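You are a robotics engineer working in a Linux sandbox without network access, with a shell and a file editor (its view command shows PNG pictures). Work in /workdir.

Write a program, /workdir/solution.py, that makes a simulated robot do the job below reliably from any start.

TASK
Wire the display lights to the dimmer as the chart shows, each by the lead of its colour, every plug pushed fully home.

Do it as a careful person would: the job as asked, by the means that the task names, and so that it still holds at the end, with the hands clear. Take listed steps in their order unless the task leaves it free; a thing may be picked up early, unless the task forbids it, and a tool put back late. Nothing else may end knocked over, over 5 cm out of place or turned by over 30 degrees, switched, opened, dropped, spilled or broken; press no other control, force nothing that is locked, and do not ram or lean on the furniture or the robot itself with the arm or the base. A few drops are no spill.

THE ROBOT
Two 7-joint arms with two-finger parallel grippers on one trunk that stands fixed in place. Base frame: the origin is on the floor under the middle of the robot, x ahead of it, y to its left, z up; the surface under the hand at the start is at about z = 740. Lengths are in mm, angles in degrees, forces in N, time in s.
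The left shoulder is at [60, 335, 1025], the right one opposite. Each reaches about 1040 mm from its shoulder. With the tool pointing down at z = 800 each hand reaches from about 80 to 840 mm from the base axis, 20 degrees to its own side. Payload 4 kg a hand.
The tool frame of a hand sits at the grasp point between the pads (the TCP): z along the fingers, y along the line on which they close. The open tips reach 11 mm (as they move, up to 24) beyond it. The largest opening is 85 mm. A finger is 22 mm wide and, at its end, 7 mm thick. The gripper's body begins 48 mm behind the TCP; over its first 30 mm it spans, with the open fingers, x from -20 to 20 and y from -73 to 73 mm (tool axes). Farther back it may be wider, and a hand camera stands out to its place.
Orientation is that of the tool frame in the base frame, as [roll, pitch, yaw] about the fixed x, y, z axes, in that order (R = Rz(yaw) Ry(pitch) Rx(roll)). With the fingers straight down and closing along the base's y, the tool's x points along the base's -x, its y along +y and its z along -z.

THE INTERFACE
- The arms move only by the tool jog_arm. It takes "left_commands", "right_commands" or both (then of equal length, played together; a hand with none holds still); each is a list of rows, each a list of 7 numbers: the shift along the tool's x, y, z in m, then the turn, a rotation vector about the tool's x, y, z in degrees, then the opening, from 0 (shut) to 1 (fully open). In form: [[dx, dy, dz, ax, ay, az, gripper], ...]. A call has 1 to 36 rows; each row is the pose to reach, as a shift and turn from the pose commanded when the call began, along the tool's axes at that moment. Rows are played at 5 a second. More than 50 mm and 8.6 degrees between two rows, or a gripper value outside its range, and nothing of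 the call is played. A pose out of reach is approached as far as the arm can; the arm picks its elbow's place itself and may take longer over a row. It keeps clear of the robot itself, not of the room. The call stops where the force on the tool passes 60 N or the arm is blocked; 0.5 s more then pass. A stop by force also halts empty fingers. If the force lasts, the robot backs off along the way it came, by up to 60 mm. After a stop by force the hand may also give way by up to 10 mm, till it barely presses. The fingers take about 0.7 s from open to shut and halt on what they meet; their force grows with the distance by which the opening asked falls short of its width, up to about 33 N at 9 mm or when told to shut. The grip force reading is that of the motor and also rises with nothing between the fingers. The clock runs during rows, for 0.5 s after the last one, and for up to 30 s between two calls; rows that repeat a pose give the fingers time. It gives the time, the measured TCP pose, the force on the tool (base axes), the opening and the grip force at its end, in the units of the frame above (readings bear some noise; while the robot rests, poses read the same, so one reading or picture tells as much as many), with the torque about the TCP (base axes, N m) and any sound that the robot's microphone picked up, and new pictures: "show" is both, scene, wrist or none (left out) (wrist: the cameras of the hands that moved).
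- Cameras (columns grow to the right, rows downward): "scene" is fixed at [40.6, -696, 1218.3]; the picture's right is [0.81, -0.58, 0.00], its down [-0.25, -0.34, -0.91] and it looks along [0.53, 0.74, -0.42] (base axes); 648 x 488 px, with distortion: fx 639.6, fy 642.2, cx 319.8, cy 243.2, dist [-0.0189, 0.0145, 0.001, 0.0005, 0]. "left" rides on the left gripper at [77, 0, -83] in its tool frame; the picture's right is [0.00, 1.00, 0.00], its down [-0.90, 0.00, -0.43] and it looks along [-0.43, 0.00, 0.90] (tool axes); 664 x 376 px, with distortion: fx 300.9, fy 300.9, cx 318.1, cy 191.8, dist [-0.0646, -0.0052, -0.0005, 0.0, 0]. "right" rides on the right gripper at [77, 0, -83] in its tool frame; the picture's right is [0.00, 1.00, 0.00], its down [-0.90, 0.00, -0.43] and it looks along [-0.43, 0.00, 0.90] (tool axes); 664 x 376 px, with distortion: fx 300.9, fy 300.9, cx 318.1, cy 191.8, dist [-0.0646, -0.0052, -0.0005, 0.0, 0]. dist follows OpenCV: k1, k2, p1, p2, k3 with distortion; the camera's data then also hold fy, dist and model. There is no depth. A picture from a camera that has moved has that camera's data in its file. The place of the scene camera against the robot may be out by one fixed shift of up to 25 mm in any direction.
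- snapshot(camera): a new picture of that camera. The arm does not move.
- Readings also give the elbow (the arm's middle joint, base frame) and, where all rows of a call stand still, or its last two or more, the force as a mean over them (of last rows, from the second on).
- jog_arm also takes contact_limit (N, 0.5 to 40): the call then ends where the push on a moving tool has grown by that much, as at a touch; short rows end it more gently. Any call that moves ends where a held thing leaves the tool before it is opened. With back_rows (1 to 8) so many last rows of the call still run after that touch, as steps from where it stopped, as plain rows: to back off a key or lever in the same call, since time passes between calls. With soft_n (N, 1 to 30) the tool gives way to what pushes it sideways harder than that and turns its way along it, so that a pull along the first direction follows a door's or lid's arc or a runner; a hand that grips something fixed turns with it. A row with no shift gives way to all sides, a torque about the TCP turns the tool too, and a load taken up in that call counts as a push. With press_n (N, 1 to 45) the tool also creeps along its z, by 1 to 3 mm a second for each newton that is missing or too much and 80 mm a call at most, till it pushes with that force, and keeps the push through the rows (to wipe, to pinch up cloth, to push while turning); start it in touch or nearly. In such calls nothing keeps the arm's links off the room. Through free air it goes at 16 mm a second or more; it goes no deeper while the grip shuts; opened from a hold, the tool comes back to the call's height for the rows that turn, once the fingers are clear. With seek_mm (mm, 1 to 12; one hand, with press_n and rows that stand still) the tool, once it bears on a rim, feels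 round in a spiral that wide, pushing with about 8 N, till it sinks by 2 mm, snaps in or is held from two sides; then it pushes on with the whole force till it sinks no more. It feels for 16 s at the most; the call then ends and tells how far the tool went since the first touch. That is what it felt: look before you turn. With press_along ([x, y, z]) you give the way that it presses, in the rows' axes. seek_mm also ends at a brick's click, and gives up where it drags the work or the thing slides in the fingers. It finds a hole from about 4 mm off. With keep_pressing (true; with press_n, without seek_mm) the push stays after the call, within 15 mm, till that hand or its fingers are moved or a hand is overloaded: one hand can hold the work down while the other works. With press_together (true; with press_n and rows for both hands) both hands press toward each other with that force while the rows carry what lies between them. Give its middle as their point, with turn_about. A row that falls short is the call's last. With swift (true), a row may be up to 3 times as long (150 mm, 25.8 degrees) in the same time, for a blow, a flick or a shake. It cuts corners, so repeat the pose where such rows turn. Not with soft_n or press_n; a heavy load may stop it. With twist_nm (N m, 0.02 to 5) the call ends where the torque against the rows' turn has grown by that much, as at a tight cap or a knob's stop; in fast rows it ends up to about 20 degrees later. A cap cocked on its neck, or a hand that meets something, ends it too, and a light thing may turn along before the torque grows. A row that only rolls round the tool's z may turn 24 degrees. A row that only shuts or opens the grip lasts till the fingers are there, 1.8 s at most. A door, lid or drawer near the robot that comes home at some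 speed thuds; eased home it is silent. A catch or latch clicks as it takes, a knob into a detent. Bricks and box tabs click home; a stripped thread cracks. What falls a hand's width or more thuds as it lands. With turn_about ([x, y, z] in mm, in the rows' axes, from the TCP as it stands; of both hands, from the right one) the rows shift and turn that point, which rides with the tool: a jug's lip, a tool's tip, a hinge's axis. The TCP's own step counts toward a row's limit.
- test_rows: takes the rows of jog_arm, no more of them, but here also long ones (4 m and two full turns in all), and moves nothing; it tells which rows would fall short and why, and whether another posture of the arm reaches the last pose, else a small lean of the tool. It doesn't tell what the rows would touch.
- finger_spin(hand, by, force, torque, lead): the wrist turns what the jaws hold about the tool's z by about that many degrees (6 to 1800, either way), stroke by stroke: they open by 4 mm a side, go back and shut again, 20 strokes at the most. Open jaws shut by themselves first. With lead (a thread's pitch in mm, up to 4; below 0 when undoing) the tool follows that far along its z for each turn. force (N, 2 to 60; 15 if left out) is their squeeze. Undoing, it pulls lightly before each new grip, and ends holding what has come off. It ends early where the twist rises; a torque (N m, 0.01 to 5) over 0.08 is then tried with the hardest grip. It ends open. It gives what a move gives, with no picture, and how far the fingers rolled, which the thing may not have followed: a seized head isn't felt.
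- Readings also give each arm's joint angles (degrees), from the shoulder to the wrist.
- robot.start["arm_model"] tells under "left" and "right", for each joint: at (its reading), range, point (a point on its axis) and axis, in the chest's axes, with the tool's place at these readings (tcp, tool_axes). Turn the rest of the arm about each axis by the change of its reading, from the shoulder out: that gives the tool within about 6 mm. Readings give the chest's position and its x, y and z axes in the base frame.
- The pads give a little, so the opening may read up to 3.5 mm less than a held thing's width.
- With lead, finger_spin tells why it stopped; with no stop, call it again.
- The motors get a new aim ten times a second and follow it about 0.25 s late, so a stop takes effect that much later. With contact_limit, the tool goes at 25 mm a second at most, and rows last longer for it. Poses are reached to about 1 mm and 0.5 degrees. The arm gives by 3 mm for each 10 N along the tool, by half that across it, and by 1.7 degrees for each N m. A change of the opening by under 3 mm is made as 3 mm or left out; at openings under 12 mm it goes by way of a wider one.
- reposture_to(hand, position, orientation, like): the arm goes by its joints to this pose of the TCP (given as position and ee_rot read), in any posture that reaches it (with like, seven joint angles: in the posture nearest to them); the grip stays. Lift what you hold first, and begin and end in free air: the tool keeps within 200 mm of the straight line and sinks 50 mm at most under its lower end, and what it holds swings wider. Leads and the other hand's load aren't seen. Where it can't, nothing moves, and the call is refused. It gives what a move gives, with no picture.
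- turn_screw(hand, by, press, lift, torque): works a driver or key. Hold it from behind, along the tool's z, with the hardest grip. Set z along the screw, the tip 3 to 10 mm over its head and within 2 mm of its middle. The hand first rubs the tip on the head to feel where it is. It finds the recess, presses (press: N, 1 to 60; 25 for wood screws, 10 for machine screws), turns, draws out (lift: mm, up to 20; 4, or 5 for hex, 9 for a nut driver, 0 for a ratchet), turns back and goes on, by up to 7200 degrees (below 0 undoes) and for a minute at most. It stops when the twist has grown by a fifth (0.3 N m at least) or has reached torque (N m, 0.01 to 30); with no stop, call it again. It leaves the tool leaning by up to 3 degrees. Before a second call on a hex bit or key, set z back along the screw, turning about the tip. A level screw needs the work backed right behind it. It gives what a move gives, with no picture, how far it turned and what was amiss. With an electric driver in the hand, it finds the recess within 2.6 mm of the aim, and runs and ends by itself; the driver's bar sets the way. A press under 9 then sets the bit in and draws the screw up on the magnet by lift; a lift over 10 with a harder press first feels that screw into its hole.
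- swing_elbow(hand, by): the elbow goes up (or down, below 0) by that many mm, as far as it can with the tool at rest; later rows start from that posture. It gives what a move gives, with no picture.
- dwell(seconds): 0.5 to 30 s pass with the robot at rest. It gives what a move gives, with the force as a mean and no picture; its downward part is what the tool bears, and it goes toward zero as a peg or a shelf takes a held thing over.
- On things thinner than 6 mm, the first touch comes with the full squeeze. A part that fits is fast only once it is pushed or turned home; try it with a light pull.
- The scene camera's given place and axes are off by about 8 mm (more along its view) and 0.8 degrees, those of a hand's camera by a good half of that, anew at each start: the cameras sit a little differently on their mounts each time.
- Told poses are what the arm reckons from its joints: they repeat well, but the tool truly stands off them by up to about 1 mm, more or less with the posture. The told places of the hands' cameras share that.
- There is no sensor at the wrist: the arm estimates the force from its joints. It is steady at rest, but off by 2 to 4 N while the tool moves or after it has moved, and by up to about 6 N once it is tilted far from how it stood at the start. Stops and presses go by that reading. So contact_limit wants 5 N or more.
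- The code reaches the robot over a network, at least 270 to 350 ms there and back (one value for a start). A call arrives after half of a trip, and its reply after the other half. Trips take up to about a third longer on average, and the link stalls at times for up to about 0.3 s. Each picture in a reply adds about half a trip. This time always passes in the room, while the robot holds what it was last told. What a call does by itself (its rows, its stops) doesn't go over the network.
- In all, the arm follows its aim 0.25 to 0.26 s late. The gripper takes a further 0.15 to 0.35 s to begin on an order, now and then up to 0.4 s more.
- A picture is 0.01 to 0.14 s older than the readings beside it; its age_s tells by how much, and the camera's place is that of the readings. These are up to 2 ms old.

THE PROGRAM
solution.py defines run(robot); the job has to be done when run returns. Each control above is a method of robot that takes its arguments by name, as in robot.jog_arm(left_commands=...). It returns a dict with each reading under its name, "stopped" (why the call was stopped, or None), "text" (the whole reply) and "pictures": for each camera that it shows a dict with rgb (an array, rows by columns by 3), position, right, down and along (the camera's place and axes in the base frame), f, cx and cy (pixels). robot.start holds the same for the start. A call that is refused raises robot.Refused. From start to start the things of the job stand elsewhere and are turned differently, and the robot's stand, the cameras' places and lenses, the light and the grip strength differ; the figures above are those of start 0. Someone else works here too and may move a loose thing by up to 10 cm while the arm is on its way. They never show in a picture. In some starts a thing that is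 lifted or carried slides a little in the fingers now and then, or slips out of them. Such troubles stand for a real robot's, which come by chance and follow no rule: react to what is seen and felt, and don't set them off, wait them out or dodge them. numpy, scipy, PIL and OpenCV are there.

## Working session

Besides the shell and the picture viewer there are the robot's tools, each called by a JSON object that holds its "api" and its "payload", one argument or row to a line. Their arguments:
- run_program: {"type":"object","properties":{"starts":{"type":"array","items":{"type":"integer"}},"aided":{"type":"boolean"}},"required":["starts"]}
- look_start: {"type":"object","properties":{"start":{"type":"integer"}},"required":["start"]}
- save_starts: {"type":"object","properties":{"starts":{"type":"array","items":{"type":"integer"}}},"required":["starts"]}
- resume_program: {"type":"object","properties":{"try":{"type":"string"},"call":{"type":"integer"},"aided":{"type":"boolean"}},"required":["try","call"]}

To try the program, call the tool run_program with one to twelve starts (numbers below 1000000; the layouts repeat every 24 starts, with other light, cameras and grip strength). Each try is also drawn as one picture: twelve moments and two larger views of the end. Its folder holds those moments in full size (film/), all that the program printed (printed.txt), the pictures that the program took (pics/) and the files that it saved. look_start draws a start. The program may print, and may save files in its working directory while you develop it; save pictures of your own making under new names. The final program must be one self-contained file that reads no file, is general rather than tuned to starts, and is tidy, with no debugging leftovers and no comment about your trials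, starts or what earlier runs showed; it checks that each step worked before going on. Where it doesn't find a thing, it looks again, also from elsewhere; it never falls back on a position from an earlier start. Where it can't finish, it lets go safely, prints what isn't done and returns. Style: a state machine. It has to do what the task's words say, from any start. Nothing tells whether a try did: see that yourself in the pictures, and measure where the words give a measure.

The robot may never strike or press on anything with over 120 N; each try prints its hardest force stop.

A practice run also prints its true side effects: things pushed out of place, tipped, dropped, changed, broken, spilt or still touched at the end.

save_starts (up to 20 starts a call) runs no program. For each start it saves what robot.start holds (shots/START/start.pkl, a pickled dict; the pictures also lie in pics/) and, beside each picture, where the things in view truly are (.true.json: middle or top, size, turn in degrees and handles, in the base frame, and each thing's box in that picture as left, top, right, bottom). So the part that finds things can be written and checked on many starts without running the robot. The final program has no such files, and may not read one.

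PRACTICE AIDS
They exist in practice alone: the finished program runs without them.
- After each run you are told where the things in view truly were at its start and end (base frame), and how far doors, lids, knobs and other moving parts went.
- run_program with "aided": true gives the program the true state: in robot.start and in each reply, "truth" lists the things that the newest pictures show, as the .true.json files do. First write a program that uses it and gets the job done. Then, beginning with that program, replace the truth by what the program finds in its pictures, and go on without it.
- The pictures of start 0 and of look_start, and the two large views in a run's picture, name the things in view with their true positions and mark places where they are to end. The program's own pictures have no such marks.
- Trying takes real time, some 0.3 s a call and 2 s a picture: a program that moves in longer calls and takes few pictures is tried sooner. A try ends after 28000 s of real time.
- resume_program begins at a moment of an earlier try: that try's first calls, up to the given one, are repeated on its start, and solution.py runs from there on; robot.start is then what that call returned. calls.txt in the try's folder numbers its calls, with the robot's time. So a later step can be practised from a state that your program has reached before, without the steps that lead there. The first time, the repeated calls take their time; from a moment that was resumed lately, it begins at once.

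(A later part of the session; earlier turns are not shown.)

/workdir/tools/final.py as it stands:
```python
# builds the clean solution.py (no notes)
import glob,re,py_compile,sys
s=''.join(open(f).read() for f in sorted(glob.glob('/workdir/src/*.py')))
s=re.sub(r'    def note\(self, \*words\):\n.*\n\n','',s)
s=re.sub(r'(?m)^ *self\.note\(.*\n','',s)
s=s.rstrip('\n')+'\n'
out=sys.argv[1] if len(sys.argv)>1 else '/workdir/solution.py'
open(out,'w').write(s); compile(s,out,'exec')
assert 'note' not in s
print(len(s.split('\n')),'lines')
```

```bash
cd /workdir && python tools/final.py && awk 'length>120' solution.py | head; python -m pyflakes solution.py 2>&1 | head; cat src/10_geometry.py src/20_pictures.py
```

```text
1902 lines
python3.13: No module named pyflakes
"""Wires the display lights to the dimmer as the chart shows.

The hand cameras measure the sockets, read the chart and find the leads. Then one plug after the other is taken,
pushed home until it snaps, and looked at again at the end. The state machine is the class Job.
"""

import itertools
from collections import Counter
from dataclasses import dataclass, field, replace
from enum import Enum, auto
from functools import cached_property, lru_cache

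import cv2
import numpy as np
from scipy import ndimage
from scipy.optimize import least_squares, linear_sum_assignment
from scipy.spatial.transform import Rotation

# ---------------------------------------------------------------------------
# Geometry. Lengths are in mm, angles in degrees, forces in N.
# ---------------------------------------------------------------------------

HANDS = ("left", "right")
SIDE = {"left": 1.0, "right": -1.0}
OTHER = {"left": "right", "right": "left"}
UP = np.array([0.0, 0.0, 1.0])
TABLE = 740.0
FULL_OPENING = 85.0
SHOULDER = np.array([60.0, 335.0, 1025.0])
WRIST_BEHIND_TCP = 309.0
REACH = (270.0, 715.0)              # from shoulder to wrist, well short of the arm's ends
WRIST_RANGE = 150.0                 # the tool turns this far to both sides of a posture's middle heading
CAMERA_AT = np.array([77.0, 0.0, -83.0])


class Posture(Enum):
    """An arm with its elbow out and its wrist bent one way or the other: the tool's middle heading, and the joints."""
    INWARD = -45.0, (-40.0, 22.0, -70.0, 88.0, -160.0, -85.0, -25.0)
    OUTWARD = 135.0, (-40.0, 22.0, -70.0, 88.0, 20.0, 85.0, 155.0)

    def __init__(self, middle, joints):
        self.middle, self.joints = middle, joints


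def turn(axis, angle):
    cos, sin = np.cos(np.radians(angle)), np.sin(np.radians(angle))
    return np.roll([[1.0, 0.0, 0.0], [0.0, cos, -sin], [0.0, sin, cos]], "xyz".index(axis), (0, 1))


def wrap(angle):
    return (angle + 180.0) % 360.0 - 180.0


def heading(yaw):
    return turn("z", yaw)[:, 0]


def lattice(*axes):
    """All combinations of these coordinates, one to a line."""
    return np.array(list(itertools.product(*axes)), float)


def box(x, y, z):
    """The eight corners of a box, given its three ranges."""
    return lattice(x, y, z)


@dataclass(frozen=True)
class Pose:
    p: np.ndarray
    R: np.ndarray

    def __matmul__(self, other):
        return Pose(self.apply(other.p), self.R @ other.R)

    def apply(self, points):
        return np.asarray(points, float) @ self.R.T + self.p

    def local(self, points):
        return (np.asarray(points, float) - self.p) @ self.R

    def inverse(self):
        return Pose(-self.p @ self.R, self.R.T)

    def shifted(self, by):
        return Pose(self.p + by, self.R)

    def at_height(self, z):
        return self.shifted(UP * (z - self.p[2]))

    def nudged(self, step):
        """This pose after a shift and a turn, both in its own axes."""
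        return self @ Pose(np.array(step[:3], float), Rotation.from_rotvec(step[3:], degrees=True).as_matrix())

    def step_to(self, other):
        change = self.inverse() @ other
        return np.r_[change.p, Rotation.from_matrix(change.R).as_rotvec(degrees=True)]

    @property
    def yaw(self):
        return float(np.degrees(np.arctan2(self.R[1, 0], self.R[0, 0])))


def level_pose(position, yaw):
    return Pose(np.array(position, float), turn("z", yaw))


def tool_axes(yaw, lean=0.0):
    """Fingers down and the camera behind, facing along yaw; lean swings the tips ahead."""
    return turn("z", yaw) @ turn("y", 180.0 - lean)


def tool_yaw(pose):
    """The way that a tool faces, as in tool_axes."""
    return float(np.degrees(np.arctan2(-pose.R[0, 1], pose.R[1, 1])))


def camera_over(position, yaw, lean):
    """The tool's pose that puts its camera at this position."""
    axes = tool_axes(yaw, lean)
    return Pose(np.array(position, float) - axes @ CAMERA_AT, axes)


def shoulder_to_wrist(hand, pose):
    return pose.apply([0.0, 0.0, -WRIST_BEHIND_TCP]) - SHOULDER * [1.0, SIDE[hand], 1.0]


def facing(hand, posture, pose):
    """How far the wrist is turned from its middle when the tool has this pose."""
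    return wrap(tool_yaw(pose) - SIDE[hand] * posture.middle)


def in_reach(hand, posture, pose, spare=0.0):
    """Whether the arm reaches this pose, with so many mm and degrees to spare."""
    return (REACH[0] + spare <= np.linalg.norm(shoulder_to_wrist(hand, pose)) <= REACH[1] - spare
            and abs(facing(hand, posture, pose)) <= WRIST_RANGE - spare)


def within_reach(hand, pose):
    """The nearest pose at the same height that the arm reaches with ease."""
    arm = shoulder_to_wrist(hand, pose)
    flat = np.hypot(arm[0], arm[1])
    least, most = np.sqrt(np.maximum(np.square(REACH) - arm[2] ** 2, 1.0))
    return pose.shifted(arm * [1.0, 1.0, 0.0] * (np.clip(flat, least + 1.0, most - 1.0) / flat - 1.0))


def tip_reach(opening):
    """How far the finger tips stand beyond the TCP; they swing on links 57 mm long."""
    return float(np.sqrt(57.1 ** 2 - (opening / 2 - 5.5) ** 2) - 32.7)


@lru_cache(maxsize=None)
def finger_parts(opening):
    """The convex parts of both fingers, as corner points in the tool's axes."""
    pad, tip = opening / 2, tip_reach(opening)
    knuckle = box((-14, 14), (pad + 8, pad + 32), (tip - 58, tip - 47))
    parts = [box((-11, 11), (pad, pad + 7), (tip - 38, tip)),
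             box((-8, 8), (pad + 7, pad + 14), (tip - 47, tip - 11)),
             np.r_[box((-14, 14), (pad + 2, pad + 16), (tip - 47, tip - 38)), knuckle],
             np.r_[box((-20, 20), (pad + 1, pad + 14), (tip - 56, tip - 45)), knuckle,
                   box((-20, 20), (6, 62 + opening / 8), (-85, -65))]]
    return [part * [1, side, 1] for side in (1, -1) for part in parts]


# ---------------------------------------------------------------------------
# Pictures
# ---------------------------------------------------------------------------

class View:
    """One picture of a hand's camera, with the place from which it was taken."""

    def __init__(self, picture, hand, tool, opening, mounts):
        self.rgb = np.asarray(picture["rgb"])
        self.hand, self.tool, self.opening, self.mounts = hand, tool, opening, mounts
        axes = np.array([picture["right"], picture["down"], picture["along"]], float).T
        self.told = Pose(np.array(picture["position"], float), Rotation.from_matrix(axes).as_matrix())
        self.focal = np.array([picture["f"], picture.get("fy", picture["f"])], float)
        self.centre = np.array([picture["cx"], picture["cy"]], float)
        self.distortion = np.array(picture.get("dist", np.zeros(5)), float)

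    @property
    def pose(self):
        """The camera's place, corrected by what is known of its mount."""
        return self.told @ self.mounts[self.hand]

    def project(self, points, pose=None):
        local = (pose or self.pose).local(points)
        depth = np.maximum(local[..., 2], 1e-3)
        x, y = np.clip(local[..., 0] / depth, -1.5, 1.5), np.clip(local[..., 1] / depth, -1.0, 1.0)
        k1, k2, p1, p2, k3 = self.distortion
        r2 = x * x + y * y
        gain = 1 + r2 * (k1 + r2 * (k2 + r2 * k3))
        bent = np.stack([x * gain + 2 * p1 * x * y + p2 * (r2 + 2 * x * x),
                         y * gain + p1 * (r2 + 2 * y * y) + 2 * p2 * x * y], -1)
        return bent * self.focal + self.centre

    def on_plane(self, pixels, origin, normal):
        """Where the rays through these pixels meet a plane."""
        pixels = np.asarray(pixels, float)
        matrix = np.array([[self.focal[0], 0, self.centre[0]], [0, self.focal[1], self.centre[1]], [0, 0, 1]])
        flat = cv2.undistortPoints(pixels.reshape(-1, 1, 2), matrix, self.distortion).reshape(-1, 2)
        pose = self.pose
        rays = np.c_[flat, np.ones(len(flat))] @ pose.R.T
        points = pose.p + rays * (((origin - pose.p) @ normal) / (rays @ normal))[:, None]
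        return points.reshape(pixels.shape[:-1] + (3,))

    @property
    def table_points(self):
        """For each pixel, where its ray meets the plane of the table."""
        pixels = np.moveaxis(np.mgrid[:self.rgb.shape[0], :self.rgb.shape[1]][::-1], 0, -1)
        return self.on_plane(pixels, UP * TABLE, UP)

    def sample(self, image, points):
        """An image of this view, read off at a grid of points in space; zero outside it."""
        pixels = self.project(points).astype(np.float32)
        return cv2.remap(image, pixels[..., 0], pixels[..., 1], cv2.INTER_LINEAR)

    def covered_by(self, parts, margin=0):
        """The pixels that these convex parts cover."""
        mask = np.zeros(self.rgb.shape[:2], np.uint8)
        for part in parts:
            if self.pose.local(part)[:, 2].min() > 10:
                cv2.fillConvexPoly(mask, cv2.convexHull(np.round(self.project(part)).astype(np.int32)), 1)
        return cv2.dilate(mask, disc(margin)) > 0

    def unhidden(self, margin):
        """One where the picture shows the room, zero at its rim and on the fingers."""
        mask = ~self.covered_by([self.tool.apply(part) for part in finger_parts(self.opening)], margin)
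        mask[:2] = mask[-2:] = mask[:, :2] = mask[:, -2:] = False
        return mask.astype(np.float32)

    @cached_property
    def balanced(self):
        """The picture, scaled so that the pale table top reads one in each channel."""
        image = cv2.GaussianBlur(self.rgb.astype(np.float32), (0, 0), 0.6)
        pixels = image[:260:3, ::3].reshape(-1, 3)
        light = pixels.sum(1)
        low, high = np.percentile(light, [55, 92])
        return image / np.median(pixels[(light >= low) & (light <= high)], 0)

    @cached_property
    def grey(self):
        return self.balanced.mean(2)

    @cached_property
    def colours(self):
        """For each colour of lead, how much of each pixel it covers."""
        red, green, blue = np.moveaxis(self.balanced + 0.02, 2, 0)
        tints = {"red": (red - green) / (red + green), "blue": (blue - red) / (blue + red),
                 "yellow": (green - blue) / (green + blue)}
        shares = {colour: np.clip((tint - 0.05) / 0.34, 0, 1) for colour, tint in tints.items()}
        shares["red"] *= np.clip(1 - 2 * shares["yellow"], 0, 1)
        bright = self.balanced.max(2)
        ground = cv2.morphologyEx(cv2.blur(bright, (3, 3)), cv2.MORPH_CLOSE, np.ones((51, 51), np.uint8))
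        untinted = np.clip(1.3 - 2 * np.max([*shares.values()], 0), 0, 1)
        shares["black"] = np.clip((0.72 - bright / (ground + 0.01)) / 0.38, 0, 1) * untinted
        return shares


def disc(radius):
    return cv2.getStructuringElement(cv2.MORPH_ELLIPSE, (2 * int(radius) + 1,) * 2)


def grid(frame, xs, ys, zs):
    """Points along two of a frame's axes; the third is given as one number."""
    return frame.apply(np.stack(np.meshgrid(xs, ys, zs, indexing="ij"), -1).squeeze())


def peak_offset(before, at, after):
    return 0.5 * (before - after) / min(before - 2 * at + after, -1e-9)


def peak(profile):
    """Where a profile is highest, to a fraction of a step."""
    k = 1 + int(np.argmax(profile[1:-1]))
    return k + float(np.clip(peak_offset(*profile[k - 1:k + 2]), -1, 1))
```

```bash
cd /workdir && cat src/30_row.py src/35_chart.py
```

```text
# ---------------------------------------------------------------------------
# The row of boxes and its sockets. The row's frame stands on the table in the
# plane of the boxes' fronts: x into the boxes, y along them, z up.
# ---------------------------------------------------------------------------

SOCKET_HEIGHT = 30.0


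def box_feet(view, stretch):
    """Points at which, going away from the robot, such a stretch of pale table first meets something large and dark."""
    xs, ys = np.arange(250.0, 1000.0, 1.0), np.arange(-560.0, 560.0, 2.0)
    points = grid(level_pose([0.0, 0.0, TABLE], 0.0), xs, ys, 0.0)
    grey, seen = view.sample(view.grey, points), view.sample(view.unhidden(16), points) > 0.99
    dark = cv2.morphologyEx(((grey < 0.55) & seen).astype(np.uint8), cv2.MORPH_OPEN, np.ones((21, 13), np.uint8))
    pale = (grey > 0.62) & seen
    step = np.gradient(ndimage.gaussian_filter(grey, 1.0), axis=0)
    feet = {}
    for i, j in np.argwhere(np.diff(dark.astype(int), axis=0) > 0):
        if stretch + 8 <= i < len(xs) - 20 and pale[i - 8 - stretch:i - 8, j].mean() > 0.45:
            feet.setdefault(j, [xs[i - 4 + np.argmin(step[i - 4:i + 16, j])], ys[j], TABLE])
    return np.array([*feet.values()]).reshape(-1, 3)


def find_row(views):
    """The frame of the nearest line along which dark boxes stand."""
    feet = np.concatenate([box_feet(view, 140) for view in views])
    lines = [np.abs(feet @ heading(yaw) - depth) < 6 for yaw in np.arange(-30.0, 30.1, 1.0)
             for depth in np.unique(np.round(feet @ heading(yaw) / 4) * 4)]
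    lines = [line for line in lines if line.sum() >= 60]
    if not lines:
        return None
    nearest = np.median(feet[min(lines, key=lambda line: np.median(feet[line, 0])), 0])
    feet = feet[max((line for line in lines if np.median(feet[line, 0]) < nearest + 60), key=np.sum)]
    slope, depth = np.polyfit(feet[:, 1], feet[:, 0], 1)
    return level_pose([depth, 0.0, TABLE], -np.degrees(np.arctan(slope)))


def table_depth(views, row):
    """How far the pale table top reaches from the row toward the robot, as far as these views show it."""
    xs, ys = np.arange(-450.0, -150.0), np.arange(-280.0, 280.0, 4.0)
    strips = [view.sample(view.grey, grid(row, xs, row.local(view.pose.p)[1] + ys, 0.0)) for view in views]
    profile = np.median(np.hstack(strips), 1)
    return -float(xs[np.argmax(profile > 0.82 * np.median(profile[-60:]))])


def socket_patterns(kind, pitch):
    """The look of a socket's mouth and of its rim, as two orthonormal patterns with no mean."""
    y, z = np.meshgrid(np.arange(-26, 27) * pitch, np.arange(-15, 16) * pitch, indexing="ij")
    outside = np.hypot(y, z) - 3.1 if kind == "round" else np.maximum(np.abs(y) - 6.5, np.abs(z) - 2.8)
    looks = [np.ones_like(y), 1 / (1 + np.exp(outside / 0.45)), np.exp(-0.5 * ((outside - 0.8) / 0.8) ** 2)]
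    patterns = np.linalg.qr(np.stack(looks, -1).reshape(-1, 3))[0].T
    return patterns[1:].reshape(2, *y.shape).astype(np.float32)


def find_sockets(view, row):
    """The empty sockets in one view of the row's front, each as its kind and its pixel."""
    pitch = 0.4
    ys = row.local(view.pose.p)[1] + np.arange(-230.0, 230.0, pitch)
    zs = SOCKET_HEIGHT + np.arange(-16.0, 16.0, pitch)
    points = grid(row, 0.0, ys, zs)
    image = np.log(view.sample(view.balanced, points) + 0.2)
    usable = cv2.erode(view.sample(view.unhidden(6), points), np.ones((53, 31), np.uint8), borderValue=0) > 0.99
    sight = points - view.pose.p
    usable &= (sight @ row.R[:, 0] > 0.45 * np.linalg.norm(sight, axis=-1)) & (np.abs(zs - SOCKET_HEIGHT) < 7)
    found = []
    for kind in ("round", "flat"):
        patterns = socket_patterns(kind, pitch)
        window = np.ones_like(patterns[0])
        spread = cv2.filter2D(image ** 2, -1, window) - cv2.filter2D(image, -1, window) ** 2 / window.size
        explained = sum(cv2.filter2D(image, -1, pattern) ** 2 for pattern in patterns).sum(2)
        score = explained / (spread.sum(2) + 1e-4 * window.size)
        for i, j in np.argwhere(usable & (score > 0.5) & (score == ndimage.maximum_filter(score, 21))):
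            point = row.apply([0.0, ys[i] + pitch * peak_offset(*score[i - 1:i + 2, j]),
                               zs[j] + pitch * peak_offset(*score[i, j - 1:j + 2])])
            found.append((score[i, j], kind, point))
    kept = []
    for _, kind, point in sorted(found, key=lambda entry: -entry[0]):
        if all(np.linalg.norm(point - other) > 15 for _, other in kept):
            kept.append((kind, point))
    return [(kind, view.project(point)) for kind, point in kept]


def finger_marks(views):
    """Where one hand's open fingers end in its pictures: (point from the told camera, picture axis, pixel)."""
    view, marks = views[0], []
    grey = np.percentile([each.grey for each in views], 85, axis=0)
    pad, tip = view.opening / 2, tip_reach(view.opening)
    for side in (1, -1):
        column, line = np.round(view.project(view.tool.apply([0.0, side * (pad + 3), tip]), view.told)).astype(int)
        window = grey[line - 50:line + 50, column + side * 60:column - side * 60:-side]
        pieces = ndimage.label(cv2.morphologyEx((window < 0.5).astype(np.uint8), cv2.MORPH_OPEN, disc(3)))[0]
        finger = np.argwhere(pieces == np.bincount(pieces[-1], minlength=2)[1:].argmax() + 1)
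        top, inner = finger[:, 0].min(), finger[:, 1].max()
        if top < 6 or inner > window.shape[1] - 7:
            continue
        down = -np.gradient(window[top - 5:top + 5, finger[finger[:, 0] <= top + 1, 1]].mean(1))
        inward = np.gradient(window[finger[finger[:, 1] == inner, 0], inner - 4:inner + 6].mean(0))
        marks += [([10.0, side * (pad + 3.5), tip - 0.7], 1, line - 50 + top - 5 + peak(down)),
                  ([-10.0, side * pad, tip - 2.0], 0, column + side * (60 - (inner - 4 + peak(inward))))]
    return [(np.mean([each.told.local(each.tool.apply(point)) for each in views], 0), axis, pixel)
            for point, axis, pixel in marks]


@dataclass(eq=False)
class Socket:
    along: float                    # its place along the row
    sightings: list = field(default_factory=list)
    kinds: list = field(default_factory=list)
    filled: bool = False

    @property
    def kind(self):
        return max(("flat", "round"), key=self.kinds.count)


def group_sightings(row, views, trust_depth):
    """The sockets that at least two of these views show, from left to right."""
    sockets = []
    for view in views:
        feet = row.local(box_feet(view, 24))[:, 0] if not trust_depth else np.zeros(0)
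        feet = feet[np.abs(feet) < 20]
        front = row.shifted(row.R[:, 0] * (np.median(feet) if len(feet) > 15 else 0.0))
        for kind, pixel in find_sockets(view, front):
            along = row.local(view.on_plane(pixel, front.p, front.R[:, 0]))[1]
            socket = next((socket for socket in sockets if abs(socket.along - along) < 14), None)
            if socket is None:
                sockets.append(socket := Socket(along))
            socket.sightings.append((view, pixel))
            socket.kinds.append(kind)
    return sorted((socket for socket in sockets if len(socket.sightings) > 1), key=lambda socket: -socket.along)


def adjust(row, sockets, marks, mounts):
    """Fits the row, its sockets and the mounts of both cameras to all sightings and finger marks."""
    origin = level_pose(np.zeros(3), 0.0)

    def unpack(values):
        fitted = {hand: origin.nudged(values[6 * k:6 * k + 6]) for k, hand in enumerate(HANDS)}
        return fitted, row.nudged([values[12], 0.0, 0.0, 0.0, 0.0, values[13]]), values[14:]

    def misses(values):
        fitted, frame, places = unpack(values)
        return np.reshape([view.project(frame.apply([0.0, along, SOCKET_HEIGHT]), view.told @ fitted[view.hand]) - pixel
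                           for socket, along in zip(sockets, places) for view, pixel in socket.sightings], (-1, 2))

    def residuals(values):
        fitted = unpack(values)[0]
        fingers = [view.project(point, fitted[view.hand])[axis] - pixel
                   for view, found in marks for point, axis, pixel in found]
        priors = values / np.r_[[20, 20, 30, 2, 2, 2] * 2, np.full(len(values) - 12, 1e3)]
        return np.r_[misses(values).ravel(), fingers, priors[:14]]

    start = np.r_[np.zeros(14), [socket.along for socket in sockets]]
    best = least_squares(residuals, least_squares(residuals, start, loss="soft_l1").x, loss="cauchy", f_scale=1.0).x
    errors = iter(np.linalg.norm(misses(best), axis=1))
    fitted, frame, places = unpack(best)
    mounts.update(fitted)
    for socket, along in zip(sockets, places):
        socket.along = along
        socket.sightings = [sighting for sighting in socket.sightings if next(errors) < 2.5]
    return frame


def measure_row(row, views, mounts):
    """Calibrates the cameras and measures the row; returns it with the sockets that were seen well."""
    by_hand = [[view for view in views if view.hand == hand] for hand in HANDS]
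    marks = [(own[0], finger_marks(own)) for own in by_hand if own]
    sockets = []
    for stage in range(3):
        row = adjust(row, sockets, marks, mounts)
        if stage < 2:
            sockets = group_sightings(row, views, trust_depth=stage > 0)
    return row, [socket for socket in sockets if len(socket.sightings) > 1]


# ---------------------------------------------------------------------------
# The chart. Each of its four lines has a bar in a lead's colour, between the
# number of a dimmer socket and the name of a light. These are matched with
# the lettering over the sockets.
# ---------------------------------------------------------------------------

def bar_ends(share):
    """The two ends, the chart's left one first, of the largest level bar in a colour's share of a picture."""
    count, labels, stats, _ = cv2.connectedComponentsWithStats((share > 0.4).astype(np.uint8))
    bars = [k for k in range(1, count) if stats[k, 2] > max(50, 2.2 * stats[k, 3]) and stats[k, 4] > 3 * stats[k, 2]]
    if not bars:
        return None
    y, x = np.nonzero(labels == max(bars, key=lambda k: stats[k, 4]))
    ends = np.array([x.max(), x.min()], float)
    return np.c_[ends, np.polyval(np.polyfit(x, y, 1), ends)]


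def chart_lines(view, row):
    """For each line of the chart, from the top: its colour, and a straightened picture of it, left to right."""
    behind = view.unhidden(3) * (row.local(view.table_points)[..., 0] > 130)
    ends = {colour: bar_ends(view.colours[colour] * behind) for colour in view.colours if colour != "black"}
    if any(found is None for found in ends.values()):
        return []
    colours, readings = sorted(ends, key=lambda colour: -ends[colour][:, 1].mean()), []
    for gap in range(4):
        order = colours[:gap] + ["black"] + colours[gap:]
        corners = lattice([order.index(colour) for colour in colours], (0, 1))[:, ::-1]
        pixels = np.concatenate([ends[colour] for colour in colours])
        matrix = cv2.findHomography(corners, pixels)[0]
        if matrix is None:
            continue
        miss = np.abs(cv2.perspectiveTransform(corners[None], matrix)[0] - pixels).mean()
        strips = [cv2.warpPerspective(view.grey, matrix @ [[1 / 150, 0, -1.0], [0, 1 / 50, line - 0.6], [0, 0, 1]],
                                      (450, 60), flags=cv2.INTER_LINEAR | cv2.WARP_INVERSE_MAP) for line in range(4)]
        black = strips[gap][18:42, 170:280].min(0).max() / (np.median(strips[gap][:, 170:280]) + 0.01)
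        readings.append((miss / 4 + black, list(zip(order, strips))))
    flaw, lines = min(readings, key=lambda reading: reading[0], default=(1.0, []))
    return lines if flaw < 0.85 else []


def lettering(socket, row, half_width):
    """The writing over a socket, dark on pale, from the view that faces it best."""
    view = min((view for view, _ in socket.sightings), key=lambda view: abs(row.local(view.pose.p)[1] - socket.along))
    ys = socket.along + np.arange(half_width, -half_width, -0.5)
    writing, bare = (view.sample(view.grey, grid(row, 0.0, ys, zs)).T for zs in (np.arange(57.0, 38.0, -0.5), (35, 36)))
    return writing if writing.mean() < bare.mean() else -writing


def resemblance(writing, picture):
    """How well this writing, at whatever size, is found in a picture."""
    sizes = [(round(writing.shape[1] * scale), round(writing.shape[0] * scale * aspect))
             for scale in np.geomspace(0.45, 1.25, 20) for aspect in (0.8, 0.9, 1.0, 1.12, 1.25)]
    return max(cv2.matchTemplate(picture, cv2.resize(writing, size, interpolation=cv2.INTER_AREA),
                                 cv2.TM_CCOEFF_NORMED).max()
               for size in sizes if size[0] < picture.shape[1] and size[1] < picture.shape[0])


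def read_wiring(view, row, sockets):
    """The dimmer's and the light's socket for each colour, and how well the worst name matched."""
    first = min(range(5), key=lambda k: sockets[k].along - sockets[k + 3].along)
    dimmer, lights = sockets[first:first + 4], sockets[:first] + sockets[first + 4:]
    lines = chart_lines(view, row)
    if not lines:
        return {}, 0.0
    numbers = np.array([[resemblance(lettering(socket, row, 7.0), strip[:, 116:148]) for socket in dimmer]
                        for _, strip in lines]) + 0.3 * np.eye(4)
    names = np.array([[resemblance(lettering(socket, row, 29.0), strip[:, 300:]) for socket in lights]
                      for _, strip in lines])
    orders, each = list(itertools.permutations(range(4))), np.arange(4)
    choices = [(a, b) for a in orders for b in orders if all(dimmer[i].kind == lights[j].kind for i, j in zip(a, b))]
    if not choices:
        return {}, 0.0
    a, b = max(choices, key=lambda choice: numbers[each, choice[0]].sum() + names[each, choice[1]].sum())
    return {colour: (dimmer[i], lights[j]) for (colour, _), i, j in zip(lines, a, b)}, float(names[each, b].min())
```

```bash
cd /workdir && sed -n 1,283p src/40_plugs.py; sed -n 339,345p src/40_plugs.py
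```

```text
# ---------------------------------------------------------------------------
# Plugs and cords. A plug's frame sits in the middle of its body, with x
# toward its tip and z up.
# ---------------------------------------------------------------------------

PLUG_WIDTH = {"round": 12.0, "flat": 16.0}
PLUG_HEIGHT = 12.0
PLUG_FRONT, PLUG_TIP, PLUG_REAR = 13.5, 23.0, -13.0
CORD_WIDTH = 4.5
CORD_START = 36.0                   # from a plug's middle to the nearest place where the fingers can take its cord
LEAD_LENGTH = 540.0                 # between the middles of its plugs


def plug_parts(width):
    """A plug's body and the stiff part of its cord, as corner points."""
    return [box((PLUG_REAR, PLUG_FRONT), (-width / 2, width / 2), (-6, 6)), box((-25, PLUG_REAR), (-4, 4), (-4, 4))]


def weighted(*groups):
    """Probes: points and their weights, from groups of points that share a weight among them."""
    return (np.concatenate([points for _, points in groups]),
            np.concatenate([np.full(len(points), weight / len(points)) for weight, points in groups]))


def plug_probes(width, heights):
    """Probes on and around a plug, at which its colour sums to about one on a true plug."""
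    edge, rear, front = width / 2 - 0.8, PLUG_REAR + 0.8, PLUG_FRONT - 0.8
    return weighted((0.4, lattice(np.linspace(rear, front - 3, 7), (-edge, edge), heights)),
                    (0.1, lattice((rear,), (-edge, edge), heights)),
                    (0.15, lattice((front,), np.linspace(-edge, edge, 4), heights[-1:])),
                    (0.15, lattice((-9, -3, 3, 9), (0,), heights[-1:])),
                    (0.2, lattice((-16, -19, -22, -26, -30), (0,), (-1,))),
                    (-0.4, lattice((-10, 0, 10), (-edge - 8, edge + 8), (0,))),
                    (-0.1, lattice((27, 30, 33), (0,), (-1,))),
                    (-0.1, lattice((-22,), (-8, 8), (0,))))


def cord_probes(rear, front):
    """The same for a straight piece of cord."""
    along = np.linspace(rear, front, 7)
    return weighted((1.1, lattice(along, (-1.3, 0, 1.3), (0,))), (-0.3, lattice(along, (-5.5, 5.5), (0,))))


def placed(points, places):
    """Points of a frame, set down at each of these places (x, y, z, yaw)."""
    cos, sin = np.cos(np.radians(places[:, 3:])), np.sin(np.radians(places[:, 3:]))
    x, y, z = points.T
    return places[:, None, :3] + np.stack([cos * x - sin * y, sin * x + cos * y, z + 0 * cos], -1)


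def places_around(pose, steps):
    """Places (x, y, z, yaw) at these steps (ahead, left, up, turn) from a level pose."""
    return np.c_[pose.apply(steps[:, :3]), pose.yaw + steps[:, 3]]


def pose_at(place):
    return level_pose(place[:3], place[3])


def rate(view, image, probes, places):
    """The weighted sum of an image over the probes, set down at each of these places."""
    points, weights = probes
    return np.concatenate([view.sample(image, placed(points, some)) @ weights
                           for some in np.array_split(places, len(places) // 8000 + 1)])


def fit(view, evidence, width, place):
    """The level plug near this place that fits the picture best, and how well."""
    probes, steps = plug_probes(width, (-5.2, 0, 5.2)), np.arange(-2, 3)
    moves = lattice(steps, steps, (0,), steps * 3.5)
    for size in (2.0, 1.0, 0.5, 0.25):
        places = place + size * moves
        scores = rate(view, evidence, probes, places)
        place = places[np.argmax(scores)]
    return pose_at(place), float(scores.max())


class Sight:
    """What one view shows of the leads on the table in front of the row."""

    def __init__(self, view, row, depth, seated):
        self.view, self.row, self.depth = view, row, depth
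        boxes = [row.apply(box((-1, 90), (along, along + 40), (0, 62))) for along in np.arange(-700.0, 700.0, 40.0)]
        ahead = row.local(view.table_points)[..., 0]
        shown = view.unhidden(3) * (ahead < 0) * (ahead > -depth) * ~view.covered_by(boxes)
        self.shares = {colour: share * shown for colour, share in view.colours.items()}
        self.clutter = np.max([*self.shares.values()], 0)
        self.loose = ~view.covered_by([pose.apply(part) for pose in seated for part in plug_parts(16)], 3)

    def plugs(self, colour, width):
        """The loose plugs of this colour, best first. Where another lead covers one, that counts half."""
        view = self.view
        reach = 1.2 * (view.pose.p[2] - TABLE)
        steps = np.arange(-reach, reach, 2.5)
        spots = grid(level_pose([*view.pose.p[:2], TABLE + PLUG_HEIGHT / 2], 0.0), steps, steps, 0.0)
        own = cv2.GaussianBlur(view.sample(self.shares[colour] * self.loose, spots), (0, 0), 1.8)
        own *= np.hypot(steps[:, None], steps) < reach
        seeds = spots[own > 0.33][np.argsort(-own[own > 0.33])[:1500]]
        if not len(seeds):
            return []
        places = np.c_[np.repeat(seeds, 18, 0), np.tile(np.arange(0.0, 360.0, 20.0), len(seeds))]
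        evidence = np.maximum(self.shares[colour], 0.5 * self.clutter) * self.loose
        scores = rate(view, evidence, plug_probes(width, (0,)), places)
        found = []
        while len(found) < 12 and scores.max() > 0.45:
            best = places[np.argmax(scores)]
            scores[np.linalg.norm(places[:, :2] - best[:2], axis=1) < 11] = 0
            found += [Piece(colour, width, *fit(view, evidence, width, best + [0, 0, 0, about]), self)
                      for about in (0, 180)]
        return distinct(plug for plug in found if plug.score > 0.6)

    def cord_near(self, piece):
        """The pieces of cord that this view shows at and near one that another view showed."""
        found = []
        for along in (0.0, -10.0, 10.0, -20.0, 20.0):
            steps = lattice((along,), np.arange(-22.0, 22.1, 0.5), (0,), np.arange(-40.0, 41.0, 4.0))
            places = places_around(piece.pose, steps)
            scores = rate(self.view, self.shares[piece.colour], cord_probes(-11, 11), places)
            best = np.argmax(scores - np.abs(steps[:, 1]) / 80)
            if scores[best] > 0.6 and piece.arc - along >= CORD_START:
                found.append(replace(piece, pose=pose_at(places[best]), sight=self, arc=piece.arc - along))
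        return found


@dataclass(eq=False)
class Piece:
    """A plug, or a piece of cord with its x toward the plug that is to be fetched by it."""
    colour: str
    width: float
    pose: Pose
    score: float
    sight: Sight
    arc: float = 0.0                # along the cord to that plug
    hangs: bool = False             # the cord runs on over the table's edge
    on_edge: bool = False           # a flat plug that stands on its narrow side
    urgent: bool = False            # that plug lies where other leads will cover it, or is hidden already

    XS, YS = np.arange(-60.0, 61.0), np.arange(-28.0, 29.0)

    @property
    def is_plug(self):
        return self.arc == 0

    @property
    def height(self):
        return PLUG_HEIGHT if self.is_plug else CORD_WIDTH

    @property
    def from_row(self):
        return -self.sight.row.local(self.pose.p)[0]

    @cached_property
    def strays(self):
        """Two maps over XS and YS: of all that lies on, under or beside this piece, and of its bulky parts."""
        view, shares = self.sight.view, dict(self.sight.shares)
        own = [box((-70, -25 if self.is_plug else 70), (-5, 5), (-5 if self.is_plug else 0, 0))]
        if self.is_plug:
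            own += plug_parts(self.width)
            tip = box((PLUG_FRONT, PLUG_TIP + 1), (-self.width / 2, self.width / 2), (-6, 3))
            shares["black"] = shares["black"] * ~view.covered_by([self.pose.apply(tip)], 1)
        shares[self.colour] = shares[self.colour] * ~view.covered_by(map(self.pose.apply, own), 2)
        taken = view.sample(np.max([*shares.values()], 0), grid(self.pose, self.XS, self.YS, 0.0)) > 0.55
        return [cv2.morphologyEx(taken.astype(np.uint8), cv2.MORPH_OPEN, shape) for shape in (disc(1), disc(4))]

    def stray_area(self, middle, half_length, half_width, bulky=False):
        return int(self.strays[bulky][np.abs(self.XS - middle) <= half_length][:, np.abs(self.YS) <= half_width].sum())


def distinct(plugs):
    """The best of these plugs, without those that overlap a better one."""
    kept = []
    for plug in sorted(plugs, key=lambda plug: -plug.score):
        offsets = [np.abs(other.pose.local(plug.pose.p)) for other in kept]
        if not any(offset[0] < 24 and offset[1] < 10 for offset in offsets):
            kept.append(plug)
    return kept


@dataclass(frozen=True)
class Tilt:
    """How a plug truly lies, against the level pose in which it was found."""
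    ahead: float = 0.0
    rise: float = 0.0
    pitch: float = 0.0              # nose up
    roll: float = 0.0

    @property
    def pose(self):
        return Pose(np.array([self.ahead, 0.0, self.rise]), turn("y", -self.pitch) @ turn("x", self.roll))

    def at_most(self, pitch, roll):
        return replace(self, pitch=min(self.pitch, pitch), roll=np.clip(self.roll, -roll, roll))

    def unrolled(self):
        """After shutting fingers have turned the plug flat, in which it sinks about half way to the table."""
        resting = PLUG_FRONT * np.sin(np.radians(abs(self.pitch)))
        return replace(self, rise=(self.rise + resting) / 2, roll=0.0) if self.roll else self


@lru_cache(maxsize=None)
def plug_shape(width):
    """The convex parts of a plug as they show in a picture: its bevelled body, its sleeve and the start of its cord."""
    sizes = np.array([13.9, width / 2, PLUG_HEIGHT / 2]) - 1.45 * (1 - np.eye(3))
    ring = np.array([turn("x", angle)[:, 1] for angle in range(0, 360, 30)])
    cones = [((-13.5, 4.4), (-23.0, 2.7)), ((-13.5, 2.2), (-40.0, 2.2))]
    return [np.concatenate([box(*zip(-size, size)) for size in sizes]) + [0.25, 0.0, 0.0],
            *[np.concatenate([ring * radius + [x, 0.0, 0.0] for x, radius in cone]) for cone in cones]]


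def outside(pixels, corners):
    """How far these pixels lie outside the convex hull of some corners."""
    hull = corners[cv2.convexHull(corners.astype(np.float32), returnPoints=False)[:, 0]]
    normals = (np.roll(hull, -1, 0) - hull) @ [[0.0, -1.0], [1.0, 0.0]]
    normals /= np.linalg.norm(normals, axis=1, keepdims=True)
    return (pixels @ normals.T - (hull * normals).sum(1)).max(1)


def outline(view, plug):
    """The places near a plug at which its colour ends in this view, to a third of a pixel."""
    corner = np.floor(view.project(plug.pose.p)) - 48
    own = cv2.warpAffine(view.colours[plug.colour], np.c_[3.0 * np.eye(2), -3.0 * corner], (288, 288)) > 0.5
    pixels = np.argwhere(own & ~ndimage.binary_erosion(own, border_value=1))[::3, ::-1] / 3.0 + corner
    return pixels[outside(pixels, view.project(plug.pose.apply(box((-24, 19), (-14, 14), (-6, 12))))) < 0]


def fit_outlines(plug, views):
    """The pose, in a plug's own frame, in which its shape fits these views best; and the share of outline that fits.

    Each view may be out by a small shift, and all outlines by a common thickness.
    """
    outlines = [outline(view, plug) for view in views]
    if len(views) < 2 or min(map(len, outlines)) < 40:
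        return None, 0.0

    def misses(values):
        pose, shifts = plug.pose.nudged(values[:6]), values[7:].reshape(-1, 2)
        parts = [pose.apply(part) for part in plug_shape(plug.width)]
        apart = [np.min([outside(pixels + shift, view.project(part)) for part in parts], 0)
                 for view, pixels, shift in zip(views, outlines, shifts)]
        return np.r_[np.concatenate(apart) - values[6], np.repeat(0.5 * shifts, 16)]

    rest = np.zeros(1 + 2 * len(views))
    fits = [least_squares(misses, np.r_[0, 0, 1, roll, 0, 0, rest], loss="cauchy", f_scale=0.6, ftol=1e-4,
                          x_scale=np.r_[1, 1, 1, 5, 5, 5, rest + 1]) for roll in (-30, 0, 30, 90)]
    best = min(fits, key=lambda each: each.cost)
    return plug.pose.inverse() @ plug.pose.nudged(best.x[:6]), np.mean(np.abs(best.fun[:sum(map(len, outlines))]) < 1)


def tilt_of(plug, views):
    """A plug's tilt as these views show it. One that is doubtful, or too slight to matter, counts as none."""
    pose, share = fit_outlines(plug, views)
    if share < 0.8 or not (np.abs(pose.p - [0.0, 0.0, 4.0]) < 6.0).all():
        return Tilt()
    _, dip, roll = Rotation.from_matrix(pose.R).as_euler("ZYX", degrees=True)
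    sides = 2 if plug.width > PLUG_HEIGHT else 4
    pitch, roll = -dip - 1.0, wrap(sides * roll) / sides
    if abs(pitch) < 2.5 and abs(roll) < 12.0 and pose.p[2] < 1.4:
        return Tilt()
    return Tilt(pose.p[0], pose.p[2], pitch, roll * (abs(roll) >= 12.0))


def follow_cord(sights, plug, length):
    """The visible pieces of the cord that leaves a plug; it is followed under other leads too."""
    steps, probes = lattice((0,), np.arange(-3.0, 3.1, 0.75), (0,), np.arange(-48.0, 49.0, 6.0)), cord_probes(0, 15)
    pose, pieces, hidden = plug.pose.nudged([-24, 0, 0, 0, 0, 180]), [], 0
    for arc in np.arange(30.0, length, 6.0):
        sag = min(arc / 120, 1.0) * (plug.pose.p[2] - TABLE - CORD_WIDTH / 2)
        places = places_around(pose.at_height(plug.pose.p[2] - sag), steps)
        own = np.array([rate(sight.view, sight.shares[plug.colour], probes, places) for sight in sights])
        any_lead = np.max([rate(sight.view, sight.clutter, probes, places) for sight in sights], 0)
        best = np.argmax(own.max(0) + 0.3 * any_lead - np.abs(steps[:, 1]) / 25 - np.abs(steps[:, 3]) / 160)
        pose = pose_at(places[best]).nudged([6, 0, 0, 0, 0, 0])
        score = float(own[:, best].max())
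        hidden = 0 if score > 0.35 else hidden + 1
        if hidden > 5:
            break
        if score > 0.55 and arc >= CORD_START:
            lying = pose.nudged([0, 0, 0, 0, 0, 180]).at_height(TABLE + CORD_WIDTH / 2)
            clearest = sights[np.argmax(own[:, best])]
            pieces.append(replace(plug, width=CORD_WIDTH, pose=lying, sight=clearest, arc=float(arc)))
    return pieces


    rise = ndimage.gaussian_filter1d(profile, 4.0, order=1)
    edge = offsets[0] + 0.25 * peak(rise * (offsets < 6))
    return -float(edge) if profile[(offsets > edge + 2) & (offsets < edge + 14)].mean() > 0.45 else None
```

```bash
cd /workdir && cp solution.py old/solution_037.py && rm -rf old/src_037 && cp -r src old/src_037; grep -n "note\|print(" solution.py
```

```text
1638:            print("Not done: no lead is plugged in, as the sockets and the chart could not be made out.")
1642:                    print(f"Not done: the {colour} lead is not plugged into {name}.")
1644:                    print(f"Not sure: the {colour} lead was pushed into {name}, but does not look fully home.")
```

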